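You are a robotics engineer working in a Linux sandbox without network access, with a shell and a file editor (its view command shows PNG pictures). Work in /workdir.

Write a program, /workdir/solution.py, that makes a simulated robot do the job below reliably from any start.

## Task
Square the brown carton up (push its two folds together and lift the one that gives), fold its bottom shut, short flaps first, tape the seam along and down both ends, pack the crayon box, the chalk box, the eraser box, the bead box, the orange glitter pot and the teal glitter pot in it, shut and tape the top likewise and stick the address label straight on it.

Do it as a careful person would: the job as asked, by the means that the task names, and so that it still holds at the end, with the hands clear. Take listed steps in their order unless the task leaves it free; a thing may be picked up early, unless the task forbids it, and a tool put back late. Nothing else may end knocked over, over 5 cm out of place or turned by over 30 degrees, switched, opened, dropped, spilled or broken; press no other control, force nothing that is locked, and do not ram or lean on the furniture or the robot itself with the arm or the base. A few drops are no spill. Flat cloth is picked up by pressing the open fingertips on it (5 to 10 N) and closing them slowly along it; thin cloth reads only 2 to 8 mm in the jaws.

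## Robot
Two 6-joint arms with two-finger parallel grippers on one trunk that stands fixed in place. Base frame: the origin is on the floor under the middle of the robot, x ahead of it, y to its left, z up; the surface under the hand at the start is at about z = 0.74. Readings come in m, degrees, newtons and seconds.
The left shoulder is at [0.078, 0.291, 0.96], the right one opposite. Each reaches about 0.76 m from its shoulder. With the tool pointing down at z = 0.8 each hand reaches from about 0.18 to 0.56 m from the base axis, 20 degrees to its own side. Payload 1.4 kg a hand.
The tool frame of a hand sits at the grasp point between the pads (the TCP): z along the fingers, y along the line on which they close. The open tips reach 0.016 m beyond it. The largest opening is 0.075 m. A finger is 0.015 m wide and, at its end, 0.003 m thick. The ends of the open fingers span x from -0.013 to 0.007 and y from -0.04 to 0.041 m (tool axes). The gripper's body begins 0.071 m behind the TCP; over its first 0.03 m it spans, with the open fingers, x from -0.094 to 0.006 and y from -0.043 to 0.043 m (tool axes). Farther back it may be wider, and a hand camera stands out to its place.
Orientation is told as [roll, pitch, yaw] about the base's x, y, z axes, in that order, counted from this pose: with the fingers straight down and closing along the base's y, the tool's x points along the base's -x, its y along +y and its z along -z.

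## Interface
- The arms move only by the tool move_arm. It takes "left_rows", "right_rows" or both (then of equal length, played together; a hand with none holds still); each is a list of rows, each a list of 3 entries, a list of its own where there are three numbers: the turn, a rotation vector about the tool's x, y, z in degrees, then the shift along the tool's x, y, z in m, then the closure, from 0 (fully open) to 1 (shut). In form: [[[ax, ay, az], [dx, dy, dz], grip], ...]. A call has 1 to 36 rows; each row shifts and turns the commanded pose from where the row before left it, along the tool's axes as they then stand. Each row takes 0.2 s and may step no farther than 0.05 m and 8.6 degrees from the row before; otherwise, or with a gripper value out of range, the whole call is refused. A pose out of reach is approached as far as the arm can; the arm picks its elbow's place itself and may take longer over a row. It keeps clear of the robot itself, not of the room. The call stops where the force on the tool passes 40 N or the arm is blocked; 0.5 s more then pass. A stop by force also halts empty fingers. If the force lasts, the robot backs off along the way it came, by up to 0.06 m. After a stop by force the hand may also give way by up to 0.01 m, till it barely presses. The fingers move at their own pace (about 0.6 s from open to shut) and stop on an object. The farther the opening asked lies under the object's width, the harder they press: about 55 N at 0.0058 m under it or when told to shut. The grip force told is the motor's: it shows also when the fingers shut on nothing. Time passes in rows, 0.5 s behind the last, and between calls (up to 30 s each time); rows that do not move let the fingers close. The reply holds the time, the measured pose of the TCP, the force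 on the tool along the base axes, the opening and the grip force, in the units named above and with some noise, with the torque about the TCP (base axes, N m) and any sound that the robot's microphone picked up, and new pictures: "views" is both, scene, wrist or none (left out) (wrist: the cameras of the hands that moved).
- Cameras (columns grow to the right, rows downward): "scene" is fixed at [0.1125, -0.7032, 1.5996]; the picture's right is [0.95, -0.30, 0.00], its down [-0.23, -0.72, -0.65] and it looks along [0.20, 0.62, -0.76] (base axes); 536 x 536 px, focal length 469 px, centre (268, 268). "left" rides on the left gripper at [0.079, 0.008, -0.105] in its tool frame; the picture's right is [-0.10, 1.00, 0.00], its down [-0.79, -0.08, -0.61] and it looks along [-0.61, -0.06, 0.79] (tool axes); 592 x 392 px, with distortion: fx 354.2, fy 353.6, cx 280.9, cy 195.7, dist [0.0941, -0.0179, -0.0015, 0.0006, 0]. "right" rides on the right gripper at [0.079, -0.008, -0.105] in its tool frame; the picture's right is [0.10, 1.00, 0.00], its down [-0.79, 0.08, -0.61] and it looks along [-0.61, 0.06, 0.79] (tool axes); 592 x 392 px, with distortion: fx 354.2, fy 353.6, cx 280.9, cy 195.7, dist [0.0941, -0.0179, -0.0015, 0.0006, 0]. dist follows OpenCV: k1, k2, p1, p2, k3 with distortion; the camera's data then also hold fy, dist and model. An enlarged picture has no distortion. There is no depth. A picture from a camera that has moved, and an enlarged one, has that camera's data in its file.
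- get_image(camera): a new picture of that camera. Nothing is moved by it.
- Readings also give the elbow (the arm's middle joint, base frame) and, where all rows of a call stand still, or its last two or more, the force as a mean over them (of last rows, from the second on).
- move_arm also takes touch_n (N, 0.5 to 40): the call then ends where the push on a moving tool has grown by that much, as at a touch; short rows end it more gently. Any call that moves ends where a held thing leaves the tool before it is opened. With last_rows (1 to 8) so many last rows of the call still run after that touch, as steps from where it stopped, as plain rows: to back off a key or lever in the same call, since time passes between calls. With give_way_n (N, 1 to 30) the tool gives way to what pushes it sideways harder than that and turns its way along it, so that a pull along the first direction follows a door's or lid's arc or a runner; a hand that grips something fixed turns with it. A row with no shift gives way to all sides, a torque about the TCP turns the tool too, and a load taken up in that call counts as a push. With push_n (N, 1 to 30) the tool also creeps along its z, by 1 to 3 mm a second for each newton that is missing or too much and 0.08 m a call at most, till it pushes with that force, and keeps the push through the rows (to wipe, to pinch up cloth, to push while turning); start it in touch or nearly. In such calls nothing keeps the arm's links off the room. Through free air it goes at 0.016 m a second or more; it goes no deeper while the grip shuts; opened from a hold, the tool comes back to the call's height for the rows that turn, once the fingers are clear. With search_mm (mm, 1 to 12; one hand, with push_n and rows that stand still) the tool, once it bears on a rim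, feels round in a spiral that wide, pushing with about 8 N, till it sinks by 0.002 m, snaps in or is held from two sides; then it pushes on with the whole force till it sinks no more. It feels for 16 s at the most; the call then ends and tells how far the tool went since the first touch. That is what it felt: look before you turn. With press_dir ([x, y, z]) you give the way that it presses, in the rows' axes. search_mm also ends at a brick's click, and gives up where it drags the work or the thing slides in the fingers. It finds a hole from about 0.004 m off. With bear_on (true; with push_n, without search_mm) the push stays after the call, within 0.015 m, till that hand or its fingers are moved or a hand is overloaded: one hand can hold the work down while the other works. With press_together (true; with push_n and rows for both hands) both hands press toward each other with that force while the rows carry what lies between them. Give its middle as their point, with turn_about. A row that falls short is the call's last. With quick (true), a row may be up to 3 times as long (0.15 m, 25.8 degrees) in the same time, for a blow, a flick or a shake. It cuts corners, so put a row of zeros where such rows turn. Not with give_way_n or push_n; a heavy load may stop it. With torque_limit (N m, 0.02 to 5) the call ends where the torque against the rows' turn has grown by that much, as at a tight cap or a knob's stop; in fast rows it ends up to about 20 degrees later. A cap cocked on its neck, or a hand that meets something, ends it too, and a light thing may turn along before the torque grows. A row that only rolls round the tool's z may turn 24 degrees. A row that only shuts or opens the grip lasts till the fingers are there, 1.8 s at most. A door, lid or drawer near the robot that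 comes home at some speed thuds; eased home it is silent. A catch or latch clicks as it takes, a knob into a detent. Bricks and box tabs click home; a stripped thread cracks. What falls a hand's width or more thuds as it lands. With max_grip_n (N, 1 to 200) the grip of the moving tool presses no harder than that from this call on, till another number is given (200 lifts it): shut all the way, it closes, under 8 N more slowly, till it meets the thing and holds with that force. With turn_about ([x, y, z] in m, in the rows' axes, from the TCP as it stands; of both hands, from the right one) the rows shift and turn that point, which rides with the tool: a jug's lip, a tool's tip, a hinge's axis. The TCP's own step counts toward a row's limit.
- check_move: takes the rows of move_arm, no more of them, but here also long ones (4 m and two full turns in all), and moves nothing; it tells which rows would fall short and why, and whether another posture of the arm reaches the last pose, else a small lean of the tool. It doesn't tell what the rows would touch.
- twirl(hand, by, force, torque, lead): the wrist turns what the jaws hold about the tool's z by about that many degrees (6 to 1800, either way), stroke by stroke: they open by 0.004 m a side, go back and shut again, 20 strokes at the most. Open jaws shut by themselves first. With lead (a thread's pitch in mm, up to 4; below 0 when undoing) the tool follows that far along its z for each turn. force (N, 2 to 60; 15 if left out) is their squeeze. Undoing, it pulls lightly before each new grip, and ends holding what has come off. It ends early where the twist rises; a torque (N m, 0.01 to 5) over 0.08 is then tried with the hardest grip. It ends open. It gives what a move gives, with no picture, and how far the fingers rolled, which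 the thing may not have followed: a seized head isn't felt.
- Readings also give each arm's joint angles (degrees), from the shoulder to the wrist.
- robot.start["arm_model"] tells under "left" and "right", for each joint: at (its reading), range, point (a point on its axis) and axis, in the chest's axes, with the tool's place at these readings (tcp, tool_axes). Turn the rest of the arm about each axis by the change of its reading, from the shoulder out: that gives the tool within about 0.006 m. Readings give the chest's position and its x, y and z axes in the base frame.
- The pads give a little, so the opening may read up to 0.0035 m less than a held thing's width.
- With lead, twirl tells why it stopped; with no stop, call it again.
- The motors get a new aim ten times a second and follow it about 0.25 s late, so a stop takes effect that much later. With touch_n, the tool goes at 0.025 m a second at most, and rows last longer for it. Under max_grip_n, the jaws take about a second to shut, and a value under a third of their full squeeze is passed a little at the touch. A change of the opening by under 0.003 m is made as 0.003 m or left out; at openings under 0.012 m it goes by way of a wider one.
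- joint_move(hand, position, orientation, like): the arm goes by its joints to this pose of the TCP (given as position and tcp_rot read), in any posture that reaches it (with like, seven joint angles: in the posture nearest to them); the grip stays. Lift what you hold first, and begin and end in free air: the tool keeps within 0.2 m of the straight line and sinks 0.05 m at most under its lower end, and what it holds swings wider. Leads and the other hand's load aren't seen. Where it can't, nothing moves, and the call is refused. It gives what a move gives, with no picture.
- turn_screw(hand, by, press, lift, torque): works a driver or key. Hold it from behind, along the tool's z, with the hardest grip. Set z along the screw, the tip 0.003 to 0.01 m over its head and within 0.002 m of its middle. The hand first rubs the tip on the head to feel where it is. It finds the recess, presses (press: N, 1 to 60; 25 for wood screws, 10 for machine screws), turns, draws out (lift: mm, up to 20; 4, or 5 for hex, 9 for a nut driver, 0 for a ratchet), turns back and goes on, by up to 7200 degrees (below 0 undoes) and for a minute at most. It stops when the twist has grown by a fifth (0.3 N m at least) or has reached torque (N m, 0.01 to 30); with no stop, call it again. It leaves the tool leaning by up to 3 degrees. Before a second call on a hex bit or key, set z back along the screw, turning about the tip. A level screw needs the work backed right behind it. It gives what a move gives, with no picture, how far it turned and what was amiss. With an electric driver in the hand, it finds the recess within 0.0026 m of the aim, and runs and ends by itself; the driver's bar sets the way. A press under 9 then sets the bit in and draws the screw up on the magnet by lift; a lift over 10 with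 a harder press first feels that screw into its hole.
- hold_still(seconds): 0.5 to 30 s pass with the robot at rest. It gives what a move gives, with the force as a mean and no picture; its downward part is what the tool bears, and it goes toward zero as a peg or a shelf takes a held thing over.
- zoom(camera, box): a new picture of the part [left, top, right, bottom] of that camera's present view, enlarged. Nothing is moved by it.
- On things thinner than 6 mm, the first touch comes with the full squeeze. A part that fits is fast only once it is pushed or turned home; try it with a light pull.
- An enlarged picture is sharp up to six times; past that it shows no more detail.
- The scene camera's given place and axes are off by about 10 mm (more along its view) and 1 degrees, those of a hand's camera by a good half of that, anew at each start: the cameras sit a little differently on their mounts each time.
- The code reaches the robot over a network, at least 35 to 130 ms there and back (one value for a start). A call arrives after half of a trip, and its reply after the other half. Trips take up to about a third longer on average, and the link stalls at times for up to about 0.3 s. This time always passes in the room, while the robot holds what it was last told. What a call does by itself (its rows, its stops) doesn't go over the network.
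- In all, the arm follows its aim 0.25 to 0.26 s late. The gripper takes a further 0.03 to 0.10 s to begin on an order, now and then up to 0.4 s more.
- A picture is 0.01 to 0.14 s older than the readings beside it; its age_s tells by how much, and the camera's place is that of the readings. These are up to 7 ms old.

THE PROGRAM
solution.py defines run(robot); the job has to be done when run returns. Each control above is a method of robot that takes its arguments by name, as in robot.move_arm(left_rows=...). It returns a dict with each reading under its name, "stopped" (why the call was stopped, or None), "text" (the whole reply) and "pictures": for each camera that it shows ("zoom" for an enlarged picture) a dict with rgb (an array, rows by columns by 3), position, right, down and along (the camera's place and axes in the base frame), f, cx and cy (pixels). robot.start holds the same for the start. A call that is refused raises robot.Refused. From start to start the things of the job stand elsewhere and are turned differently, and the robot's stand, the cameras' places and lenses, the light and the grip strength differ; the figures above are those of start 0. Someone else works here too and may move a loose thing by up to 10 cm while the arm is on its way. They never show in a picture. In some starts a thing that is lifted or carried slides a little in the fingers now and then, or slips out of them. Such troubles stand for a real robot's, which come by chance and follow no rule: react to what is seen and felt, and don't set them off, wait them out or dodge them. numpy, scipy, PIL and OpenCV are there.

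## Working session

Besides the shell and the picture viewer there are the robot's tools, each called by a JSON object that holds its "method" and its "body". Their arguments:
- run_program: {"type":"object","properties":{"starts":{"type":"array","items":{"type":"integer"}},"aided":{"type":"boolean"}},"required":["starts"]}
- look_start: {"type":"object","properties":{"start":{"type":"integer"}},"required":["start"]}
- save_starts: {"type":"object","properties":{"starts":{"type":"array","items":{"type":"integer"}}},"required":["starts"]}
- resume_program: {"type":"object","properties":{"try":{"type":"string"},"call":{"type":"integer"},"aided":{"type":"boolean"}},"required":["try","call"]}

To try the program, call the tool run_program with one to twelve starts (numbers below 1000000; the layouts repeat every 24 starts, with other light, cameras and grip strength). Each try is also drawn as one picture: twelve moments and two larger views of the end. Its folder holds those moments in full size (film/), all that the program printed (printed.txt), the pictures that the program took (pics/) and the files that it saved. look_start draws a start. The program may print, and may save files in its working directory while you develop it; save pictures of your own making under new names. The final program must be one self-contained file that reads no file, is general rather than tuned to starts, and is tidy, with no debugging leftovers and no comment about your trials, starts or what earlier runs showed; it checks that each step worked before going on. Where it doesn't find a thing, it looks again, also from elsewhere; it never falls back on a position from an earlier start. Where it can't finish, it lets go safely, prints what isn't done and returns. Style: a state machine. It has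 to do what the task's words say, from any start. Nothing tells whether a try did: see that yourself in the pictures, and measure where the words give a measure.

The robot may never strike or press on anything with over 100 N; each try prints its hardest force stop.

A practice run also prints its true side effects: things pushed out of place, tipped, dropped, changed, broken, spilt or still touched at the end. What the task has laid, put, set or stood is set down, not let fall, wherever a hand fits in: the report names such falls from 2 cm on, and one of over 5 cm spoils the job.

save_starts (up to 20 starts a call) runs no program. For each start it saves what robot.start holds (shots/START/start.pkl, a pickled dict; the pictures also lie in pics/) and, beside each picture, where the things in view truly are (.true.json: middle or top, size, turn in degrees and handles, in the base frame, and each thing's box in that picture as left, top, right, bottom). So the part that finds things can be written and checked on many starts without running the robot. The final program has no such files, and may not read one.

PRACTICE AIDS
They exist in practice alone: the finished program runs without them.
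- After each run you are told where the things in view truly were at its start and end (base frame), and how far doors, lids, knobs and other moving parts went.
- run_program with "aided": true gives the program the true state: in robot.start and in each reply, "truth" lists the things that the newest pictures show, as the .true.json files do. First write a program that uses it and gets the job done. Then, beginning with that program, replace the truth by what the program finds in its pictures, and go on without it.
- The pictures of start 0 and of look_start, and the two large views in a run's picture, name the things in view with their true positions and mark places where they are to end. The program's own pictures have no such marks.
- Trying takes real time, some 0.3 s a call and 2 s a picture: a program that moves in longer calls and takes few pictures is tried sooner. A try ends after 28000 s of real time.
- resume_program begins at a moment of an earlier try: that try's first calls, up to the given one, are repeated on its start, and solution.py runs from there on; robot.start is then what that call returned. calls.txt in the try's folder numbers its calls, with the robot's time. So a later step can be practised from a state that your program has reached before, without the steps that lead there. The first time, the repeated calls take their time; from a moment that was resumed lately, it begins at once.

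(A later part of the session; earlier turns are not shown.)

```bash
cd /workdir && cat > src/g7_see.py <<'E'


# ---------------------------------------------------------------- finding things
#
# A thing is found by painting its outline over a picture and moving it until it covers its own colours.

def tint(own, otherwise=0.3):
    """Evidence for a thing in each pixel: 1 for its own colour, -1 for the table's."""
    return lambda rgb: np.where(own(rgb), 1, np.where(is_table(rgb), -1, otherwise)).astype(np.float32)


def hued(hues, saturations, values=(45, 999)):
    return lambda rgb: coloured(rgb, hues, saturations, values)


def is_bright_green(rgb):
    return coloured(rgb, (105, 160), (.28, 1)) & (rgb[..., 1] - (rgb[..., 0] + rgb[..., 2]) / 2 > 43)


def is_white(rgb):
    return coloured(rgb, (0, 360), (0, .2), (135, 999)) & ~is_table(rgb)


def drum(x, y, radius, low, high):
    return np.array([vec(x + radius * cos(a), y + radius * sin(a), z) for a in range(0, 360, 20) for z in (low, high)])


def brick(low, high, frame=BASE):
    return corners_of(block(frame, low, high))


# A look is a list of layers, each a tint and the convex parts that have it, and the turn that leaves it the same.
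Look = namedtuple("Look", "layers period")
COLOURS = {"crayon box": hued((41, 70), (.38, 1)), "chalk box": is_bright_green,
           "eraser box": hued((250, 285), (.25, 1)), "bead box": hued((318, 352), (.14, .6)),
           "orange glitter pot": hued((14, 35), (.57, 1), (120, 999)), "teal glitter pot": hued((174, 196), (.42, 1))}
CARD_FACE = Pose(np.zeros(3), rot(Y, 25))
LOOKS = {name: Look([(tint(COLOURS[name]), [drum(0, 0, good.size[0] / 2, 0, good.size[2]) if is_round(good) else rim(good)])],
                    0 if is_round(good) else 180) for name, good in GOODS.items()}
LOOKS["gun"] = Look([(tint(hued((348, 372), (.42, 1)), -.6),
                      [drum(.032, .009, .034, .052, .056), brick((-.153, -.028, .013), (-.028, -.006, .045))])], 360)
LOOKS["feeder"] = Look([(tint(hued((190, 260), (.08, .6), (10, 130)), -.6), [brick((-.031, -.058, 0), (.083, .058, .072))]),
                        (tint(is_white, -.6), [brick((*-LABEL / 2, .075), (*LABEL / 2, .075))])], 360)
LOOKS["card"] = Look([(tint(is_white, 0), [brick((0, -.21, 0), (.003, .21, .297), CARD_FACE)])], 360)
BOARD = tint(hued((14, 50), (.24, .9), (25, 999)), -.1)

Fit = namedtuple("Fit", "found contrast seen")


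class View:
    """A picture redrawn round a point, as evidence for the layers of a look."""

    SIZE = 200

    def __init__(self, camera, middle, radius, tints):
        away = middle - camera.pose.p
        self.pose = Pose(camera.pose.p, axes(away, x=camera.pose.R[:, 0]))
        self.f = self.SIZE / 2 * np.sqrt(max(dot(away, away) / radius ** 2 - 1, .7))
        across = (np.arange(self.SIZE) - (self.SIZE - 1) / 2) / self.f
        spots = self.pose @ np.stack(np.broadcast_arrays(across, across[:, None], 1.0), -1)
        self.rgb, self.seen = camera.colours(spots)
        self.evidence = [test(self.rgb) * self.seen for test in tints]

    def project(self, points):
        local = self.pose.local(points)
        return local[..., :2] * (self.f / np.maximum(local[..., 2:], .02)) + (self.SIZE - 1) / 2

    def masks(self, layers):
        picture = np.zeros((self.SIZE, self.SIZE), np.uint8)
        for number, parts in enumerate(layers, 1):
            for part in parts:
                cv2.fillConvexPoly(picture, cv2.convexHull((16 * self.project(part) + .5).astype(np.int32)), number, shift=4)
        return [(picture == number + 1).view(np.uint8) for number in range(len(layers))]

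    def score(self, layers):
        return sum(cv2.mean(evidence, mask)[0] * cv2.countNonZero(mask)
                   for evidence, mask in zip(self.evidence, self.masks(layers)))

    def borders(self, layers):
        """For the last layer: the evidence just inside its outline and just outside, and what is seen of it."""
        mask, brush = self.masks(layers)[-1], np.ones((7, 7), np.uint8)
        inner, outer = mask > cv2.erode(mask, brush), cv2.dilate(mask, brush) > mask
        return (self.evidence[-1][inner & self.seen], self.evidence[-1][outer & self.seen],
                (inner & self.seen).sum() / max(inner.sum(), 1))


def judged(views, found, layers):
    inner, outer, seen = zip(*(view.borders(layers) for view in views))
    inner, outer = np.concatenate(inner), np.concatenate(outer)
    return Fit(found, inner.mean() - outer.mean() if min(len(inner), len(outer)) > 20 else 0.0, sum(seen))


def search(score, spread, rounds=20):
    """The numbers with the highest score, sought at random in a cloud that narrows round the best ones."""
    random, size = np.random.default_rng(0), 12 + 4 * len(spread)
    weights = np.log(size // 4 + .5) - np.log(np.arange(1, size // 4 + 1))
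    weights /= weights.sum()
    best, cloud = np.zeros(len(spread)), np.diag(np.square(spread) + 1e-14)
    for _ in range(rounds):
        steps = random.normal(size=(size, len(spread))) @ np.linalg.cholesky(cloud).T
        good = steps[np.argsort([-score(best + step) for step in steps])[:len(weights)]]
        best, cloud = best + weights @ good, .5 * cloud + .5 * good.T @ (good * weights[:, None])
    return best


def layers_at(look, place):
    return [[place @ part for part in parts] for _, parts in look.layers]


def views_of(cameras, points, margin, tints):
    middle = (points.min(0) + points.max(0)) / 2
    return [View(camera, middle, np.linalg.norm(points - middle, axis=1).max() + margin, tints) for camera in cameras]


def locate(cameras, look, place, spread=.01, turn=8.0, rounds=20):
    """Where a thing lies that is near a place."""
    points = np.vstack(sum(layers_at(look, place), []))
    views = views_of(cameras, points, .01 + 2 * spread, [test for test, _ in look.layers])
    anchor = place @ look.layers[0][1][0].mean(0)

    def moved(x):
        return place.turned(rot(Z, x[2]), anchor).shifted(vec(x[0], x[1], 0))

    found = moved(search(lambda x: sum(view.score(layers_at(look, moved(x))) for view in views),
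                         (spread, spread, turn if look.period else 0), rounds))
    return judged(views, found, layers_at(look, found))


def spot(camera, look, on_table):
    """The likeliest place of a thing anywhere on the table."""
    test, (part, *_) = look.layers[0]
    anchor, step = part.mean(0), .003
    size = np.sqrt(part[:, :2].var(0).mean())
    points = grid((.1, -.75), (1.05, .75), step, TABLE + part[:, 2].max() / 4 + .75 * anchor[2])
    colours, seen = camera.colours(points)
    own = ((test(colours) == 1) & seen).astype(np.float32)
    density = cv2.GaussianBlur(own, (0, 0), .7 * size / step) - cv2.GaussianBlur(own, (0, 0), 2 * size / step)
    density *= on_table(points)
    fits = [Fit(None, 0.0, 0.0)]
    for _ in range(3):
        at = points[np.unravel_index(density.argmax(), density.shape)]
        density[np.linalg.norm(points - at, axis=-1) < 2 * size] = 0
        tries = [locate([camera], look, level(*at[:2], TABLE, yaw) @ level(*-anchor[:2], 0, 0), size / 4, 20, 7)
                 for yaw in range(0, max(look.period, 1), 60)]
        fits.append(locate([camera], look, max(tries, key=lambda fit: fit.contrast).found, size / 8, 5))
    return max(fits, key=lambda fit: fit.contrast * min(fit.seen / .6, 1))


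def table_top(camera):
    """The corners of what a picture shows of the table."""
    points = grid((.1, -.9), (1.3, .9), .005, TABLE)
    colours, seen = camera.colours(points)
    pieces, _ = ndimage.label(ndimage.binary_opening(is_table(colours) & seen, iterations=3))
    sizes = np.bincount(pieces.ravel())
    green = points[(pieces > 0) & (sizes[pieces] > 400)][:, :2]
    return cv2.convexHull(green.astype(np.float32))[:, 0]


def inside(corners, points):
    """How far points lie inside a convex outline."""
    sides = unit(np.roll(corners, -1, 0) - corners)
    return dot(points[..., None, :2] - corners, sides[:, ::-1] * vec(-1, 1)).min(-1)
E
python3 - <<'E'
import re
p='/workdir/src/c_cam.py'; s=open(p).read()
s=s.replace('''        self.dist = np.array(picture.get("dist", np.zeros(5)), float)
''','''        self.dist = np.array(picture.get("dist", np.zeros(5)), float)
        self.clear = np.ones(self.rgb.shape[:2], np.uint8)
''')
s=s.replace('''    def smooth(self, sigma=0.7):
        return cv2.GaussianBlur(self.rgb, (0, 0), sigma)
''','''    def smooth(self, sigma=0.7):
        return cv2.GaussianBlur(self.rgb, (0, 0), sigma)

    def hide(self, middles, radii):
        """Mark what these balls cover as unseen."""
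        depths = self.pose.local(middles)[:, 2]
        for pixel, depth, radius in zip(self.project(middles), depths, radii):
            if depth > radius + .025:
                cv2.circle(self.clear, (int(pixel[0]), int(pixel[1])), int(self.f[0] * radius / depth), 0, -1)

    def colours(self, points):
        """The colours at points, and which of them are seen."""
        pixels = self.project(points)
        seen = self.shows(pixels) & (self.pose.local(points)[..., 2] > .02) & (self.sample(pixels, self.clear) > .5)
        return self.sample(pixels, self.smooth(.6)), seen
''')
open(p,'w').write(s)
p='/workdir/dev/data.py'; s=open(p).read()
s=s.replace("    return c,d\n","""    c.clear=np.ones(c.rgb.shape[:2],np.uint8)
    for h,(q,e,w) in d.get('q',{}).items():
        a=BODY.arms[h]; a.errors=e; m,r=a.balls(q[None],w); c.hide(m[0],r)
    return c,d
BODY=fake_body()
""")
open(p,'w').write(s)
E
cat src/*.py > tmp/lib.py; cd dev; cat >> data.py <<'E'
def true_place(T,name):
    key={'gun':'red tape gun','feeder':'address label','card':'leaflet'}.get(name,name)
    if key not in T: return None
    t=T[key]; P=level(*t['centre'][:2],TABLE,t['yaw']+(90 if name in('feeder','card') else 0))
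    return P@level(-.0965,0,0,0) if name=='card' else P
def err(P,Q,period):
    if Q is None or P is None: return '?'
    d=1000*Q.local(P.p); return '%d,%d,%d'%(round(d[0]),round(d[1]),round(wrap(P.yaw-Q.yaw,period)) if period else 0)
def draw(im,c,parts,col=(255,0,0)):
    for part in parts: cv2.polylines(im,[cv2.convexHull(np.rint(16*c.project(part)).astype(np.int32))],True,col,1,cv2.LINE_AA,4)
E
cat > t21.py <<'E'
from data import *
import time
ims=[]
for n in range(12):
    cams,T,x=scene_set(n); c=cams['full']; H=table_top(c); t0=time.time(); im=np.clip(c.rgb,0,255).astype(np.uint8); im[c.clear==0]//=2; s=''
    draw(im,c,[np.c_[H,np.full(len(H),TABLE)]],(0,0,255))
    for name,look in LOOKS.items():
        f=spot(c,look,lambda p: inside(H,p)>0); s+=' %s %s c%.1f s%.1f |'%(name[:3],err(f.found,true_place(T,name),look.period),f.contrast,f.seen)
        if f.found is not None: draw(im,c,sum(layers_at(look,f.found),[]))
    print(n,s,'%.0fs'%(time.time()-t0)); ims.append(im)
save('m.png',ims,4,.9)
E
sed -i 's/^def spot(n):/def work_spot_of(n):/' off.py; python3 t21.py
```

```text
0  cra 0,-2,-4 c0.5 s0.7 | cha 9,2,-15 c0.2 s1.0 | era 5,-8,1 c0.7 s1.0 | bea 52,165,22 c0.3 s1.0 | ora 490,284,0 c0.2 s0.7 | tea -15,-25,0 c0.3 s1.0 | gun -78,-5,-179 c0.4 s0.3 | fee -404,163,-89 c0.2 s0.9 | car ? c0.2 s0.9 | 5s
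1  cra 2,2,-2 c0.3 s1.0 | cha 3,-3,-6 c0.3 s1.0 | era 120,-95,-87 c0.5 s1.0 | bea -1,-1,5 c0.3 s1.0 | ora -3,3,0 c0.2 s1.0 | tea 0,-1,0 c0.5 s1.0 | gun 3,2,0 c1.2 s1.0 | fee -3,4,-1 c1.1 s1.0 | car ? c0.6 s0.9 | 6s
2  cra -2,-1,2 c0.4 s1.0 | cha 2,-1,-1 c0.9 s1.0 | era 3,-2,5 c0.4 s1.0 | bea -1,-1,5 c0.4 s1.0 | ora 5,-2,0 c0.3 s1.0 | tea -6,1,0 c0.3 s1.0 | gun 3,5,1 c1.0 s1.0 | fee -73,786,-86 c0.1 s0.7 | car ? c1.1 s0.8 | 6s
3  cra 2,-2,4 c0.3 s1.0 | cha 0,1,-2 c0.7 s1.0 | era -220,-16,61 c0.6 s1.0 | bea 1,-2,-1 c0.3 s1.0 | ora 0,1,0 c0.3 s1.0 | tea 0,-1,0 c0.5 s1.0 | gun ? c0.8 s1.0 | fee -2,4,0 c1.1 s1.0 | car ? c0.1 s1.0 | 5s
4  cra 1,2,1 c0.3 s1.0 | cha 0,1,0 c0.4 s1.0 | era -47,97,27 c0.7 s1.0 | bea 0,-1,3 c0.3 s1.0 | ora 234,-476,0 c0.1 s1.0 | tea 1,-2,0 c0.5 s1.0 | gun ? c0.6 s1.0 | fee -1,4,0 c1.4 s1.0 | car ? c1.2 s0.8 | 5s
5  cra -2,0,0 c0.4 s1.0 | cha 42,10,-17 c0.3 s1.0 | era -216,126,-72 c0.7 s1.0 | bea -3,-1,1 c0.3 s1.0 | ora -1,-4,0 c0.2 s1.0 | tea 0,-2,0 c0.7 s1.0 | gun ? c1.1 s1.0 | fee 0,7,-1 c1.1 s1.0 | car ? c0.6 s0.8 | 5s
6  cra 0,-3,-1 c0.3 s1.0 | cha 1,0,0 c0.6 s1.0 | era 237,-62,-49 c0.6 s1.0 | bea -1,-1,-1 c0.3 s1.0 | ora -2,2,0 c0.1 s1.0 | tea 0,0,0 c0.5 s1.0 | gun 4,4,1 c1.2 s1.0 | fee 0,4,-1 c1.2 s1.0 | car ? c0.2 s1.0 | 5s
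7  cra -2,1,-2 c0.3 s1.0 | cha 0,0,5 c0.1 s1.0 | era -110,-192,0 c0.6 s1.0 | bea 1,-2,-3 c0.1 s1.0 | ora -7,0,0 c0.1 s1.0 | tea -1,-1,0 c0.2 s1.0 | gun 17,40,-70 c0.6 s1.0 | fee -1,5,-2 c1.0 s1.0 | car ? c0.2 s0.7 | 5s
8  cra 2,0,3 c0.3 s1.0 | cha ? c0.0 s0.0 | era -56,142,-36 c0.7 s1.0 | bea 0,-1,6 c0.3 s1.0 | ora -135,215,0 c0.1 s1.0 | tea 1,2,0 c0.2 s1.0 | gun ? c1.2 s1.0 | fee -1,7,0 c1.4 s1.0 | car ? c0.3 s0.9 | 5s
9  cra -1,1,2 c0.3 s1.0 | cha 0,-2,-1 c0.4 s1.0 | era -28,107,-80 c0.7 s1.0 | bea 2,-2,3 c0.4 s1.0 | ora -24,317,0 c0.1 s1.0 | tea -3,-1,0 c0.4 s1.0 | gun ? c1.0 s1.0 | fee -3,2,-1 c1.3 s1.0 | car ? c0.3 s1.0 | 5s
10  cra -1,-4,-3 c0.4 s1.0 | cha 203,-73,-12 c0.6 s1.0 | era -4,-4,-1 c0.6 s1.0 | bea 1,-3,4 c0.4 s1.0 | ora -1,-2,0 c0.1 s1.0 | tea 5,-2,0 c0.3 s1.0 | gun 3,5,0 c1.4 s1.0 | fee 0,8,-1 c1.5 s1.0 | car ? c0.9 s0.6 | 5s
11  cra -1,-1,-2 c0.3 s1.0 | cha 0,-3,-4 c0.3 s1.0 | era 1,-1,-1 c0.7 s1.0 | bea 0,-1,3 c0.3 s1.0 | ora -1,-2,0 c0.2 s1.0 | tea 0,-1,0 c0.4 s1.0 | gun ? c1.1 s1.0 | fee 0,6,-2 c1.3 s1.0 | car ? c0.9 s0.9 | 5s
```

View /workdir/tmp/m.png

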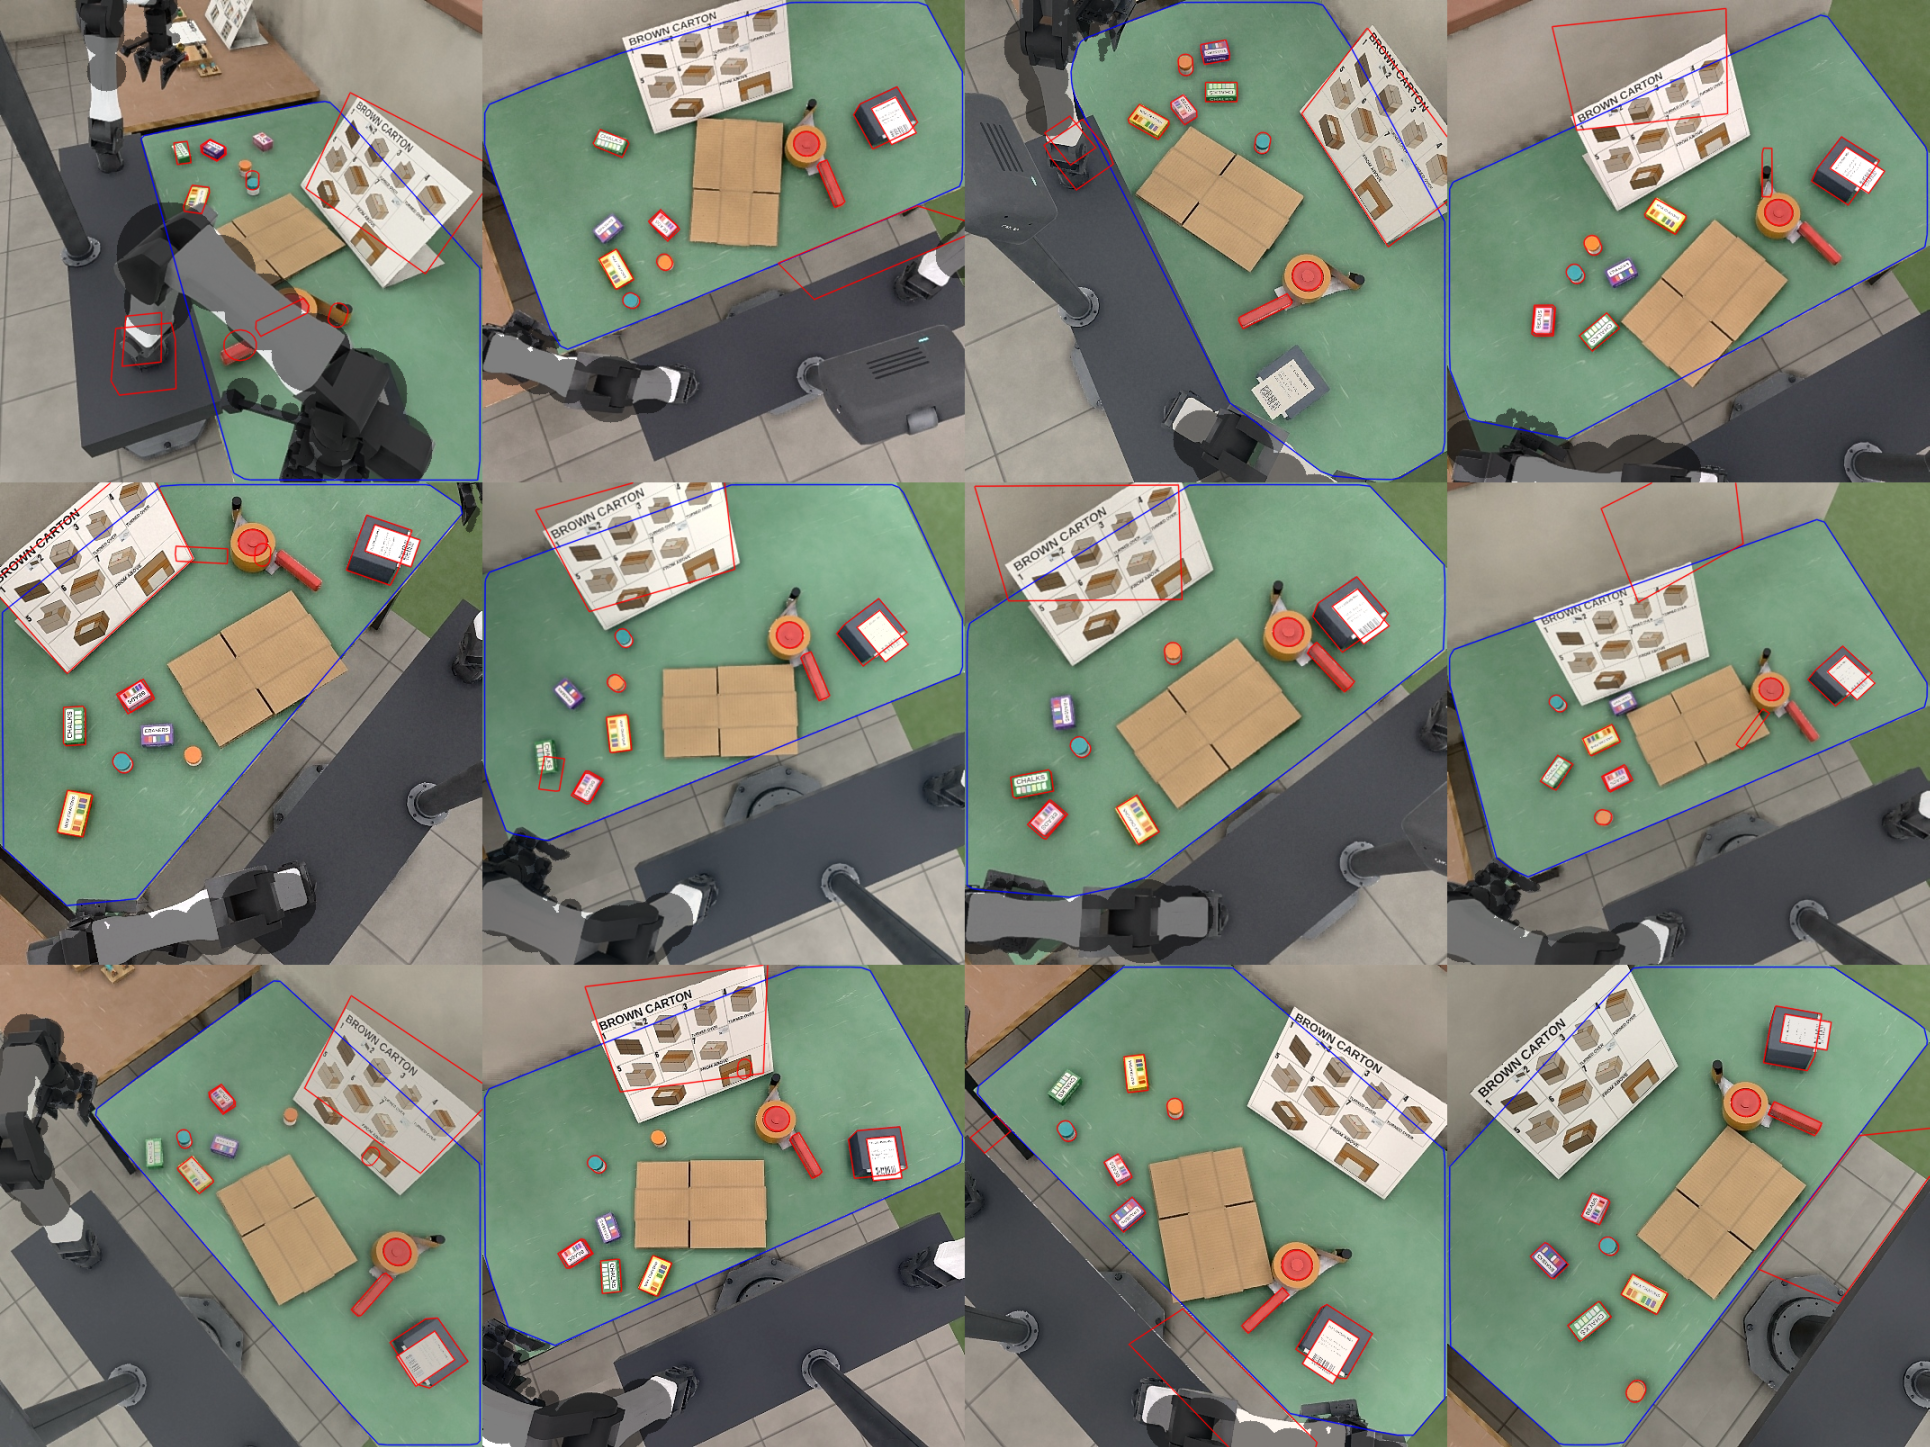

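```bash
cd /workdir && python3 - <<'E'
p='/workdir/src/g7_see.py'; s=open(p).read()
a=s.index('# A look is a list'); b=s.index('class View:')
s=s[:a]+'''# A look has layers, each a tint and the convex parts that have it, and the ways that the thing may be turned.
Look = namedtuple("Look", "layers yaws")
COLOURS = {"crayon box": hued((41, 70), (.38, 1)), "chalk box": is_bright_green,
           "eraser box": hued((250, 285), (.25, 1)), "bead box": hued((318, 352), (.14, .6)),
           "orange glitter pot": hued((14, 35), (.57, 1), (150, 999)), "teal glitter pot": hued((174, 196), (.42, 1))}
CARD_FACE = Pose(np.zeros(3), rot(Y, 25))
LOOKS = {name: Look([(tint(COLOURS[name]), [drum(0, 0, good.size[0] / 2, 0, good.size[2]) if is_round(good) else rim(good)])],
                    [0] if is_round(good) else range(0, 180, 10)) for name, good in GOODS.items()}
LOOKS["gun"] = Look([(tint(hued((348, 372), (.42, 1)), -.6),
                      [drum(.032, .009, .034, .052, .056), brick((-.153, -.028, .013), (-.028, -.006, .045))])], range(0, 360, 8))
LOOKS["feeder"] = Look([(tint(hued((190, 260), (.08, .6), (10, 130)), 0), [brick((-.031, -.058, 0), (.083, .058, .072))]),
                        (tint(is_white, -.6), [brick((*-LABEL / 2, .075), (*LABEL / 2, .075))])], range(0, 360, 10))
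LOOKS["card"] = Look([(tint(is_white, .5), [brick((0, -.21, 0), (.003, .21, .297), CARD_FACE)])], range(-40, 41, 10))
BOARD = tint(hued((14, 50), (.24, .9), (25, 999)), -.1)

Fit = namedtuple("Fit", "found own contrast seen")


'''+s[b:]
a=s.index('    def borders('); b=s.index('def search(')
s=s[:a]+'''    def evidence_round(self, layers):
        """For the last layer: the evidence within its outline and round it, and how much of it is seen."""
        mask = self.masks(layers)[-1]
        ring = cv2.dilate(mask, np.ones((17, 17), np.uint8)) > cv2.dilate(mask, np.ones((5, 5), np.uint8))
        within = self.evidence[-1][(mask > 0) & self.seen]
        return within, self.evidence[-1][ring & self.seen], len(within) / max(mask.sum(), 1)


def judged(views, found, layers):
    within, ring, seen = zip(*(view.evidence_round(layers) for view in views))
    within, ring = np.concatenate(within), np.concatenate(ring)
    if min(len(within), len(ring)) < 20:
        return UNSEEN
    return Fit(found, (within == 1).mean(), within.mean() - ring.mean(), sum(seen))


'''+s[b:]
s=s.replace('''Fit = namedtuple("Fit", "found own contrast seen")
''','''Fit = namedtuple("Fit", "found own contrast seen")
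UNSEEN = Fit(None, 0.0, 0.0, 0.0)
''')
a=s.index('def locate('); b=s.index('def table_top(')
s=s[:a]+'''def locate(cameras, look, place, spread=.01, turns=(0,)):
    """Where a thing lies that is near a place, turned from it by about one of these angles."""
    anchor = place @ look.layers[0][1][0].mean(0)
    starts = [place.turned(rot(Z, turn), anchor) for turn in turns]
    points = np.vstack([part for start in starts for parts in layers_at(look, start) for part in parts])
    views = views_of(cameras, points, .01 + 2 * spread, [test for test, _ in look.layers])

    def score(place):
        return sum(view.score(layers_at(look, place)) for view in views)

    def moved(x):
        return start.turned(rot(Z, x[2]), anchor).shifted(vec(x[0], x[1], 0))

    start = max(starts, key=score)
    found = moved(search(lambda x: score(moved(x)), (spread, spread, 8.0 * (len(look.yaws) > 1))))
    return judged(views, found, layers_at(look, found))


def spot(camera, look):
    """The likeliest place of a thing anywhere in a picture."""
    test, (part, *_) = look.layers[0]
    anchor, step = part.mean(0), .002
    size = np.sqrt(part[:, :2].var(0).mean())
    points = grid((.1, -.75), (1.05, .75), step, TABLE + (part[:, 2].max() + anchor[2]) / 2)
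    colours, seen = camera.colours(points)
    own = cv2.resize(((test(colours) == 1) & seen).astype(np.float32), None, fx=.5, fy=.5, interpolation=cv2.INTER_AREA)
    points = points[:2 * own.shape[0]:2, :2 * own.shape[1]:2]
    density = cv2.GaussianBlur(own, (0, 0), .35 * size / step) - cv2.GaussianBlur(own, (0, 0), size / step)
    fits = []
    for _ in range(3):
        at = points[np.unravel_index(density.argmax(), density.shape)]
        density[np.linalg.norm(points - at, axis=-1) < 2 * size] = 0
        fit = locate([camera], look, level(*(at - anchor)[:2], TABLE, 0), size / 3, look.yaws)
        fits.append(fit if fit is UNSEEN else locate([camera], look, fit.found, size / 6, (0, 90)[:1 + (len(look.yaws) == 18)]))
    return max(fits, key=lambda fit: fit.own * fit.contrast * min(fit.seen / .4, 1))


'''+s[b:]
s=s.replace("""(.28, 1)) & (rgb[..., 1] - (rgb[..., 0] + rgb[..., 2]) / 2 > 43)""","""(.28, 1)) & (rgb[..., 1] - (rgb[..., 0] + rgb[..., 2]) / 2 > 41)""")
open(p,'w').write(s)
E
cat src/*.py > tmp/lib.py; cd dev; cat >> data.py <<'E'
def mosaic(cams):
    f=cams['full']; m=f.placed(f.pose); m.f=2*f.f; m.c=2*f.c+.5; m.rgb=cv2.resize(f.rgb,None,fx=2,fy=2,interpolation=cv2.INTER_CUBIC).clip(0,255); m.clear=cv2.resize(f.clear,None,fx=2,fy=2)
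    px=np.stack(np.meshgrid(np.arange(1072.),np.arange(1072.)),-1); pts=m.pose.p+m.rays(px)
    for k,c in cams.items():
        if k!='full': q=c.project(pts); ok=c.shows(q); m.rgb[ok]=c.sample(q)[ok]
    return m
def only_table(c,H):
    m=np.zeros(c.clear.shape,np.uint8); cv2.fillConvexPoly(m,np.rint(c.project(np.c_[H,np.full(len(H),TABLE)])).astype(np.int32),1); c=c.placed(c.pose); c.clear=c.clear&m; return c
E
cat > t21.py <<'E'
from data import *
import time
ims=[]
for n in range(12):
    cams,T,x=scene_set(n); c=mosaic(cams); H=table_top(c); c=only_table(c,H); t0=time.time(); im=np.clip(c.rgb,0,255).astype(np.uint8); im[c.clear==0]//=2; s=''
    for name,look in LOOKS.items():
        f=spot(c,look); s+=' %s %s %d/%d/%d|'%(name[:2],err(f.found,true_place(T,name),(0 if len(look.yaws)==1 else 180)),10*f.own,10*f.contrast,10*f.seen)
        if f.found is not None: draw(im,c,sum(layers_at(look,f.found),[]))
    print(n,s,'%.0fs'%(time.time()-t0)); ims.append(im)
save('m.png',ims,4,.4)
E
python3 t21.py
```

```text
0  cr 5,0,0 3/12/8| ch 10,-4,-2 3/12/10| er 5,-8,0 4/16/10| be -4,6,2 6/17/10| or 6,-1,0 5/15/10| te 4,2,0 5/15/10| gu 6,4,0 8/16/3| fe ? 0/0/0| ca ? 7/14/7| 3s
1  cr 2,1,0 4/15/10| ch 2,-2,0 3/12/10| er 1,-2,0 3/15/10| be -2,0,0 3/15/10| or 0,0,0 8/17/10| te 0,-1,0 8/17/10| gu 2,2,0 8/16/10| fe -1,3,-1 9/16/10| ca ? 7/16/8| 3s
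2  cr -2,0,0 5/16/10| ch 2,-1,0 4/14/10| er 2,-1,1 4/16/10| be -2,-1,1 4/15/10| or 3,0,0 6/16/10| te -2,-2,0 6/16/10| gu 4,5,1 9/16/10| fe 1,4,0 9/16/10| ca ? 7/18/6| 3s
3  cr 2,-1,0 5/16/10| ch -1,1,0 3/12/10| er 0,-1,0 3/15/10| be 1,-2,0 4/15/10| or 0,0,0 7/16/10| te 0,-1,0 7/16/10| gu ? 8/16/10| fe -2,5,-1 9/16/10| ca ? 7/18/8| 3s
4  cr 1,2,0 4/15/10| ch 0,0,0 3/13/10| er -1,1,-1 3/14/10| be 1,-1,0 4/15/10| or 2,1,0 7/17/10| te 1,-2,0 7/17/10| gu ? 8/16/10| fe 0,4,0 9/16/10| ca ? 7/18/7| 3s
5  cr -2,1,0 4/16/10| ch -4,5,-1 2/10/10| er 1,-2,-1 3/15/10| be -3,-1,0 3/15/10| or -2,-1,0 7/17/10| te 0,-1,0 7/16/10| gu ? 9/16/10| fe 1,6,0 9/16/10| ca ? 7/18/7| 3s
6  cr 0,0,-1 4/15/10| ch 1,0,0 3/13/10| er 2,1,0 3/15/10| be -1,1,-1 3/15/10| or -1,1,0 7/16/10| te 0,0,0 7/17/10| gu 4,5,0 9/16/10| fe 1,4,0 9/16/10| ca ? 7/18/7| 3s
7  cr 0,0,-1 4/16/10| ch 1,0,0 2/11/10| er 0,0,0 3/12/10| be 1,-1,0 3/15/10| or -3,-1,0 7/15/10| te -2,1,0 6/16/10| gu 3,4,0 8/16/10| fe 0,4,-1 9/16/10| ca ? 7/17/9| 3s
8  cr 1,1,0 3/15/10| ch 0,-1,2 3/11/10| er 0,0,0 3/14/10| be 0,0,0 4/15/10| or 0,-1,0 6/16/10| te 1,4,0 6/15/10| gu ? 8/16/10| fe -1,6,0 9/16/10| ca ? 7/18/7| 3s
9  cr -1,2,0 4/16/10| ch 0,-2,0 3/12/10| er 1,1,0 3/15/10| be 2,-2,-1 4/15/10| or -2,-1,0 7/17/10| te -2,-1,0 7/17/10| gu ? 9/16/10| fe -3,2,-1 9/15/10| ca ? 6/17/8| 3s
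10  cr -1,-4,-1 5/16/10| ch -4,6,0 3/12/10| er -3,-2,-1 3/14/10| be 1,-3,0 4/15/10| or -2,-2,0 6/17/10| te 3,-5,0 6/16/10| gu 2,6,0 9/17/10| fe 0,8,0 9/16/10| ca ? 7/18/8| 3s
11  cr -1,0,0 4/15/10| ch 1,-2,0 3/11/10| er 0,-1,0 3/15/10| be 0,-1,1 3/15/10| or -2,-2,0 7/17/10| te 0,0,0 7/17/10| gu ? 8/16/10| fe 0,6,-1 9/16/10| ca ? 7/18/8| 2s
```

View /workdir/tmp/m.png

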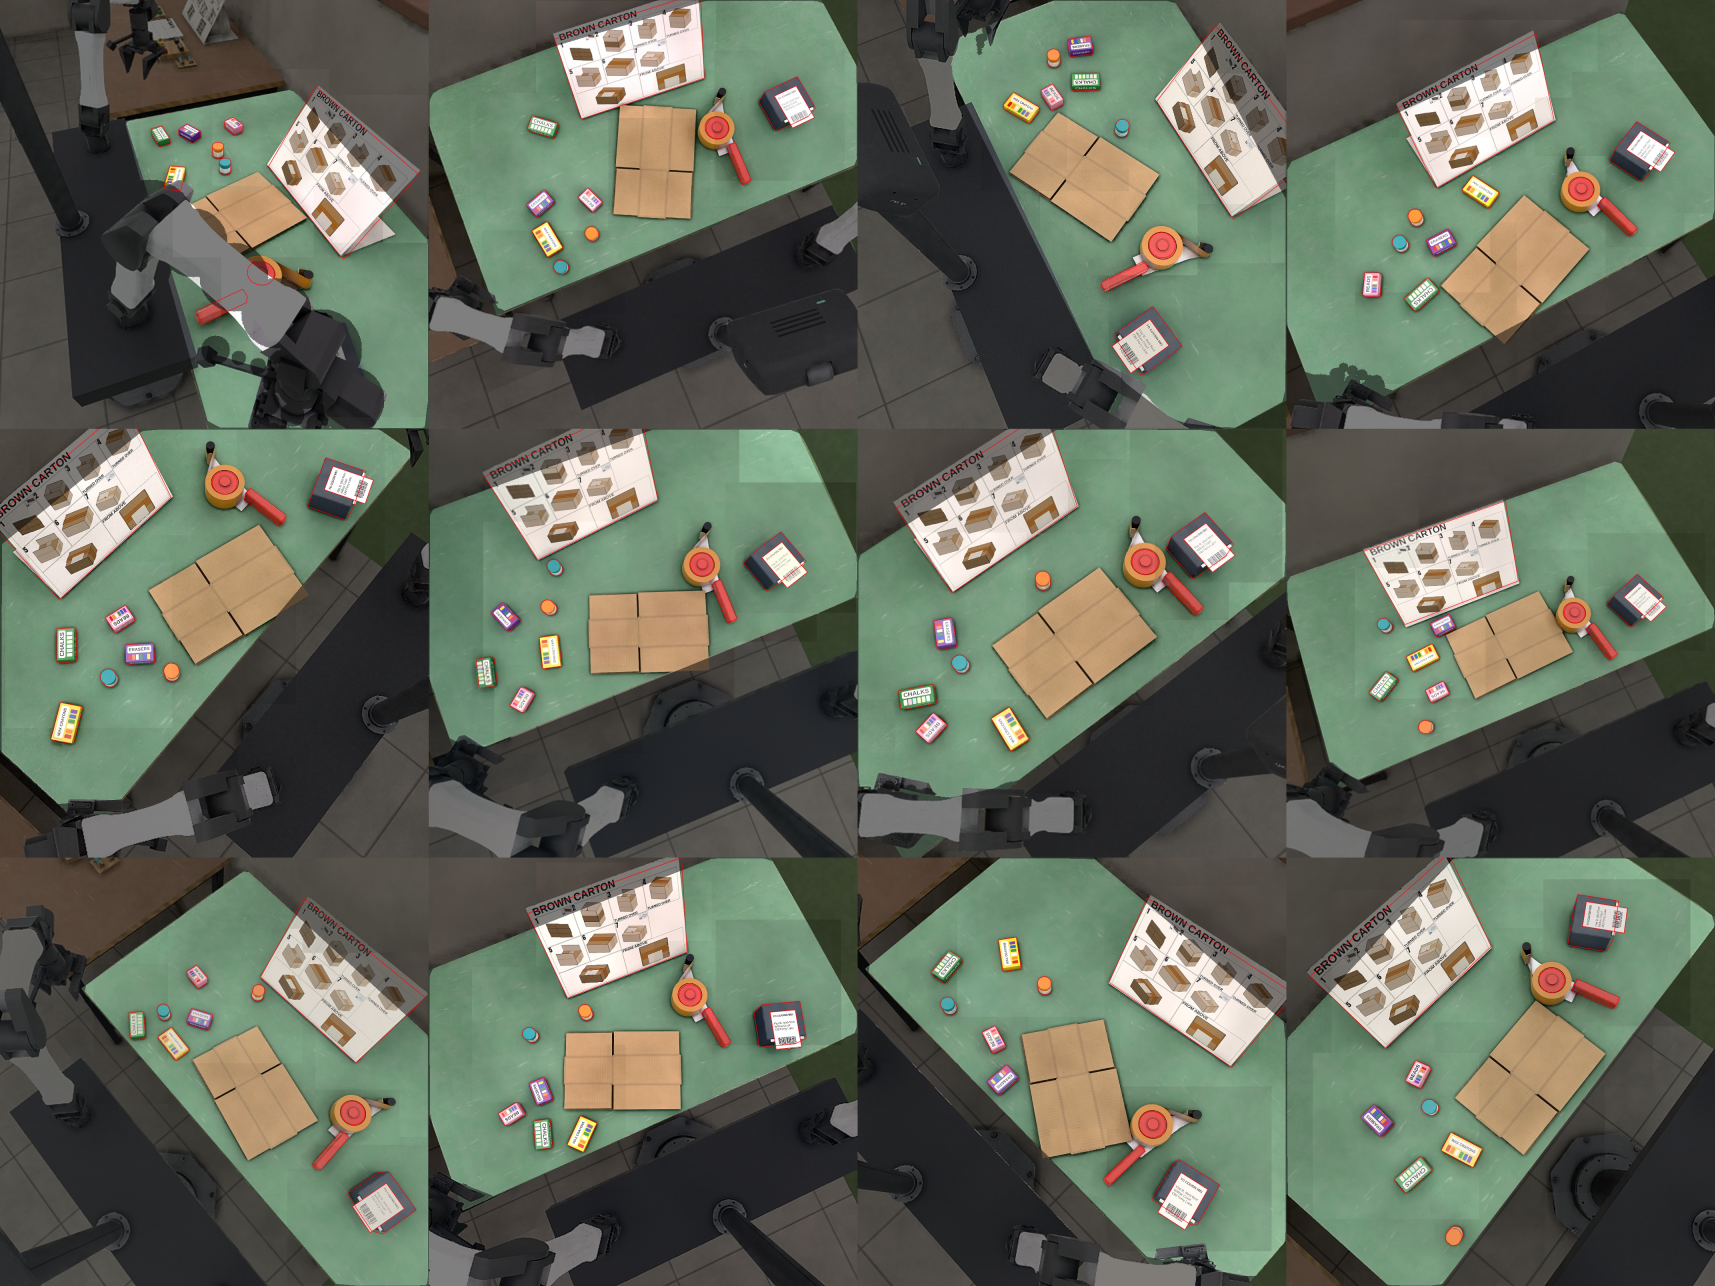

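```bash
cd /workdir && cat >> src/g7_see.py <<'E'


def grounded(carton):
    return carton._replace(pose=carton.pose.shifted((TABLE - panel_corners(carton)[..., 2].min()) * Z))


def panel_corners(carton):
    return np.array([corners_of(panel) for panel in carton.panels])


def open_edges(carton, eye):
    """Points on the edges of the upper flaps and on the corners of the walls, their directions, and which show."""
    panels = carton.panels
    frames, halves = stack([panel.pose for panel in panels]), np.array([panel.half for panel in panels])
    along = np.linspace(-.85, .85, 6)
    spots = vec(*[(0, t, 1) for t in np.linspace(-.9, .9, 14)], *[(0, s, t) for s in (1, -1) for t in along])
    points = frames.p[:8, None] + np.einsum("nij,nkj->nki", frames.R[:8], spots * halves[:8, None])
    directions = np.where(spots[:, 2:] == 1, frames.R[:8, None, :, 1], frames.R[:8, None, :, 2])
    points, directions = points.reshape(-1, 3), directions.reshape(-1, 3)
    start, end = (np.einsum("nji,nkj->nki", frames.R, p - frames.p[:, None]) for p in (points, eye[None]))
    part = start[..., :1] / (start[..., :1] - end[..., :1] + 1e-9)
    crossed = (np.abs(start + part * (end - start))[..., 1:] < halves[:, None, 1:]).all(-1)
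    return points, directions, ~(crossed & (np.abs(start[..., 0]) > .005) & (part[..., 0] > 0)).any(0)


def locate_carton(cameras, carton, spread=.012, turn=6.0, shear=0.0, bend=(6.0,) * 4):
    """The carton as it stands or lies, from a guess and how far its place, corner and upper flaps may be off."""
    views = views_of(cameras, panel_corners(carton).reshape(-1, 3), .015 + 2 * spread, [BOARD])
    slopes = [np.dstack(np.gradient(cv2.GaussianBlur(np.log(view.rgb.sum(-1) + 30), (0, 0), .9))[::-1]) * view.seen[..., None]
              for view in views]
    spreads = vec(spread, spread, turn, shear, *bend)

    def moved(x):
        pose = carton.pose.turned(rot(Z, x[2]), carton.pose.p).shifted(vec(x[0], x[1], 0))
        return grounded(Carton(pose, carton.corner + x[3], tuple(np.clip(carton.upper + x[4:], -40, 100)), carton.lower))

    def score(x, sharp=0.0):
        guess = moved(x)
        total = sum(view.score([panel_corners(guess)]) for view in views) - 6 * np.sum((x / (spreads + 1e-6)) ** 2)
        for view, slope in zip(views, slopes) if sharp else ():
            points, directions, shown = open_edges(guess, view.pose.p)
            pixels = view.project(points)
            across = unit(view.project(points + .01 * directions) - pixels)[:, ::-1] * vec(-1, 1)
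            there = cv2.remap(slope, pixels[None].astype(np.float32), None, cv2.INTER_LINEAR)[0]
            total += sharp * np.minimum(np.abs(dot(there, across)) / .06, 1) @ shown
        return total

    x = search(score, spreads, 16)
    for side in np.argsort(bend)[::-1]:
        x = max((x + step * np.eye(8)[4 + side] for step in np.arange(-2.5, 2.51, .125) * bend[side]), key=lambda x: score(x, 6))
    x = x + search(lambda step: score(x + step, 6), np.minimum(spreads, vec(.002, .002, 1, 1.5, 3, 3, 3, 3)), 12)
    return judged(views, moved(x), [panel_corners(moved(x))])
E
cat src/*.py > tmp/lib.py; cd dev; cat > t22.py <<'E'
from data import *
E=[]
for n in range(1,12):
    cams,T,x=scene_set(n); c=mosaic(cams)
    for name,look in LOOKS.items():
        Q=true_place(T,name)
        if Q is None or name=='card': continue
        f=locate([c],look,Q,.004); E.append((name,*Q.p[:2],*(1000*(f.found.p-Q.p))[:2]))
for name in LOOKS:
    e=np.array([r[1:] for r in E if r[0]==name])
    if len(e): print(name,e.mean(0),e.std(0)[2:])
E
python3 t22.py; ls ../runs/076_start14/pics | head -4; ls ../runs/076_start14/pics | wc -l; grep -c . ../runs/076_start14/calls.txt; head -3 ../runs/076_start14/calls.txt; grep -n "tube\|box" ../runs/076_start14/log.txt | head -5
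```

```text
crayon box [ 0.465  0.32   0.629 -0.255] [1.411 1.509]
chalk box [ 0.517  0.407  0.448 -0.92 ] [1.952 2.241]
eraser box [0.557 0.309 0.117 0.129] [1.449 1.22 ]
bead box [ 0.499  0.343  0.509 -0.046] [1.532 1.292]
orange glitter pot [0.531 0.27  1.122 0.742] [1.331 1.225]
teal glitter pot [ 0.553  0.319  0.865 -0.036] [1.77 1.33]
gun [ 0.453 -0.237  2.64   4.38 ] [0.573 1.538]
feeder [ 0.442 -0.424 -1.395  4.629] [1.168 1.425]
318_zoom.json
318_zoom.png
325_zoom.json
325_zoom.png
50
346
1 0.8 s move_arm
2 2.6 s move_arm
3 6.5 s move_arm
18:    tube (475,-44,861) yaw -39 axis (0,0,-100) th 90 n7 res 0.5
22:    tube (475,-45,861) yaw -39 axis (0,0,-100) th 90 n7 res 0.7
42:    tube (475,-45,861) yaw -39 axis (0,0,-100) th 90 n7 res 0.7
46:    tube (475,-45,861) yaw -39 axis (0,0,-100) th 90 n7 res 0.7
50:    tube (475,-45,861) yaw -39 axis (0,0,-100) th 90 n7 res 0.7
```

```bash
cd /workdir/dev; sed -n 17,18p ../runs/076_start14/log.txt | cut -c1-200; for r in 035 047 072 075 076 080; do echo $r $(ls ../runs/${r}_start14/pics | grep png | tr '\n' ' ' | sed 's/_zoom.png//g'); done; cat > t23.py <<'E'
from data import *
import re,time,os
from PIL import Image
st=pickle.loads(zlib.decompress(open('/workdir/runs/033_start14/ck_0074_square.pkl','rb').read()))[2]
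se=st[2]['body'][2]['scene_error'][2]; SE=Pose(*se)
def cam(f):
    j=json.load(open(f[:-4]+'.json')); j['rgb']=np.array(Image.open(f).convert('RGB')); c=Camera(j); g=colour_gains(c.rgb); c.rgb=c.rgb*g.astype(np.float32); return c.placed(SE@c.pose)
def cases(r):
    L=open('/workdir/runs/%s_start14/log.txt'%r).read().split('\n'); out=[]
    for a,b in zip(L,L[1:]):
        m=re.match(r'\s+#(\d+) (\S+)',a); t=re.match(r'\s+tube \((\d+),(-?\d+),(\d+)\) yaw (-?\d+) axis \((-?\d+),(-?\d+),(-?\d+)\) th (\d+)',b)
        if m and t and int(t[7])<-98:
            fl=dict((k,float(v)) for k,v in re.findall(r'(\w\w):(-?\d+)',a))
            out.append((int(m[1]),m[2],standing(int(t[1])/1000,int(t[2])/1000,float(t[4]),float(t[8]),tuple(fl.get(k+'b',np.nan) for k in 'LRFK'))))
    return out
if __name__=='__main__':
  for r in ('047','072','075','076'):
    print(r,[(c,t) for c,t,_ in cases(r)][:12])
E
python3 t23.py; tail -5 ../runs/047_start14/calls.txt; grep -n zoom ../runs/072_start14/calls.txt | tail -16 | tr '\n' ' '
```

```text
   #264 begun  Kb:90 Fb:90 Lb:90 Rb:90 Kw:90 Lw:90 in (476,-45,901) -39.0 F (427,-104,861) tilt 90
    tube (475,-44,861) yaw -39 axis (0,0,-100) th 90 n7 res 0.5
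035 093 108 112 119 121 124 126 128 130 132 136
047 158 160 171 184
072 193 194 212 225 238 244 257 259 262 265 274 280 287 289
075 227 239 258 260 265 272 274 277 284 290 292 317 322 339 351 362 364 366 368 375 377 379 381 384
076 318 325 339 341 343 345 357 359_left.png 363_right.png 372 374 376 379 381 383 385 387 389 391 393 395 397 399 401 404
080 572 575 582 593 611 613 618 624 626 629 636 642 644 668 688 700
047 [(125, 'start'), (134, 'put')]
072 [(153, 'start'), (168, 'leaned'), (180, 'creased'), (192, 'near'), (198, 'fork'), (210, 'toe'), (212, 'foot'), (215, '33'), (218, '68'), (226, 'pinned'), (231, 'leaned'), (238, 'both')]
075 [(192, 'near'), (209, 'toe'), (211, 'foot'), (216, '68'), (222, 'on'), (224, 'out'), (227, 'pinned'), (233, 'leaned'), (239, 'both'), (241, 'shut'), (264, 'begun'), (269, 'hold')]
076 [(264, 'begun'), (271, 'hold'), (284, 'lean40'), (286, 'lean30'), (288, 'lean20'), (290, 'cut'), (301, 'taped'), (315, '0')]
147 255.2 s move_arm
148 256.2 s move_arm
149 257.3 s move_arm
150 258.3 s move_arm
151 260.5 s move_arm
125:125 193.9 s zoom 134:134 219.2 s zoom 152:152 259.7 s zoom 153:153 259.9 s zoom 168:168 299.9 s zoom 180:180 319.0 s zoom 192:192 335.3 s zoom 198:198 346.3 s zoom 210:210 362.7 s zoom 212:212 364.3 s zoom 215:215 370.3 s zoom 218:218 372.5 s zoom 226:226 386.9 s zoom 231:231 403.6 s zoom 238:238 414.7 s zoom 240:240 417.2 s zoom 
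```

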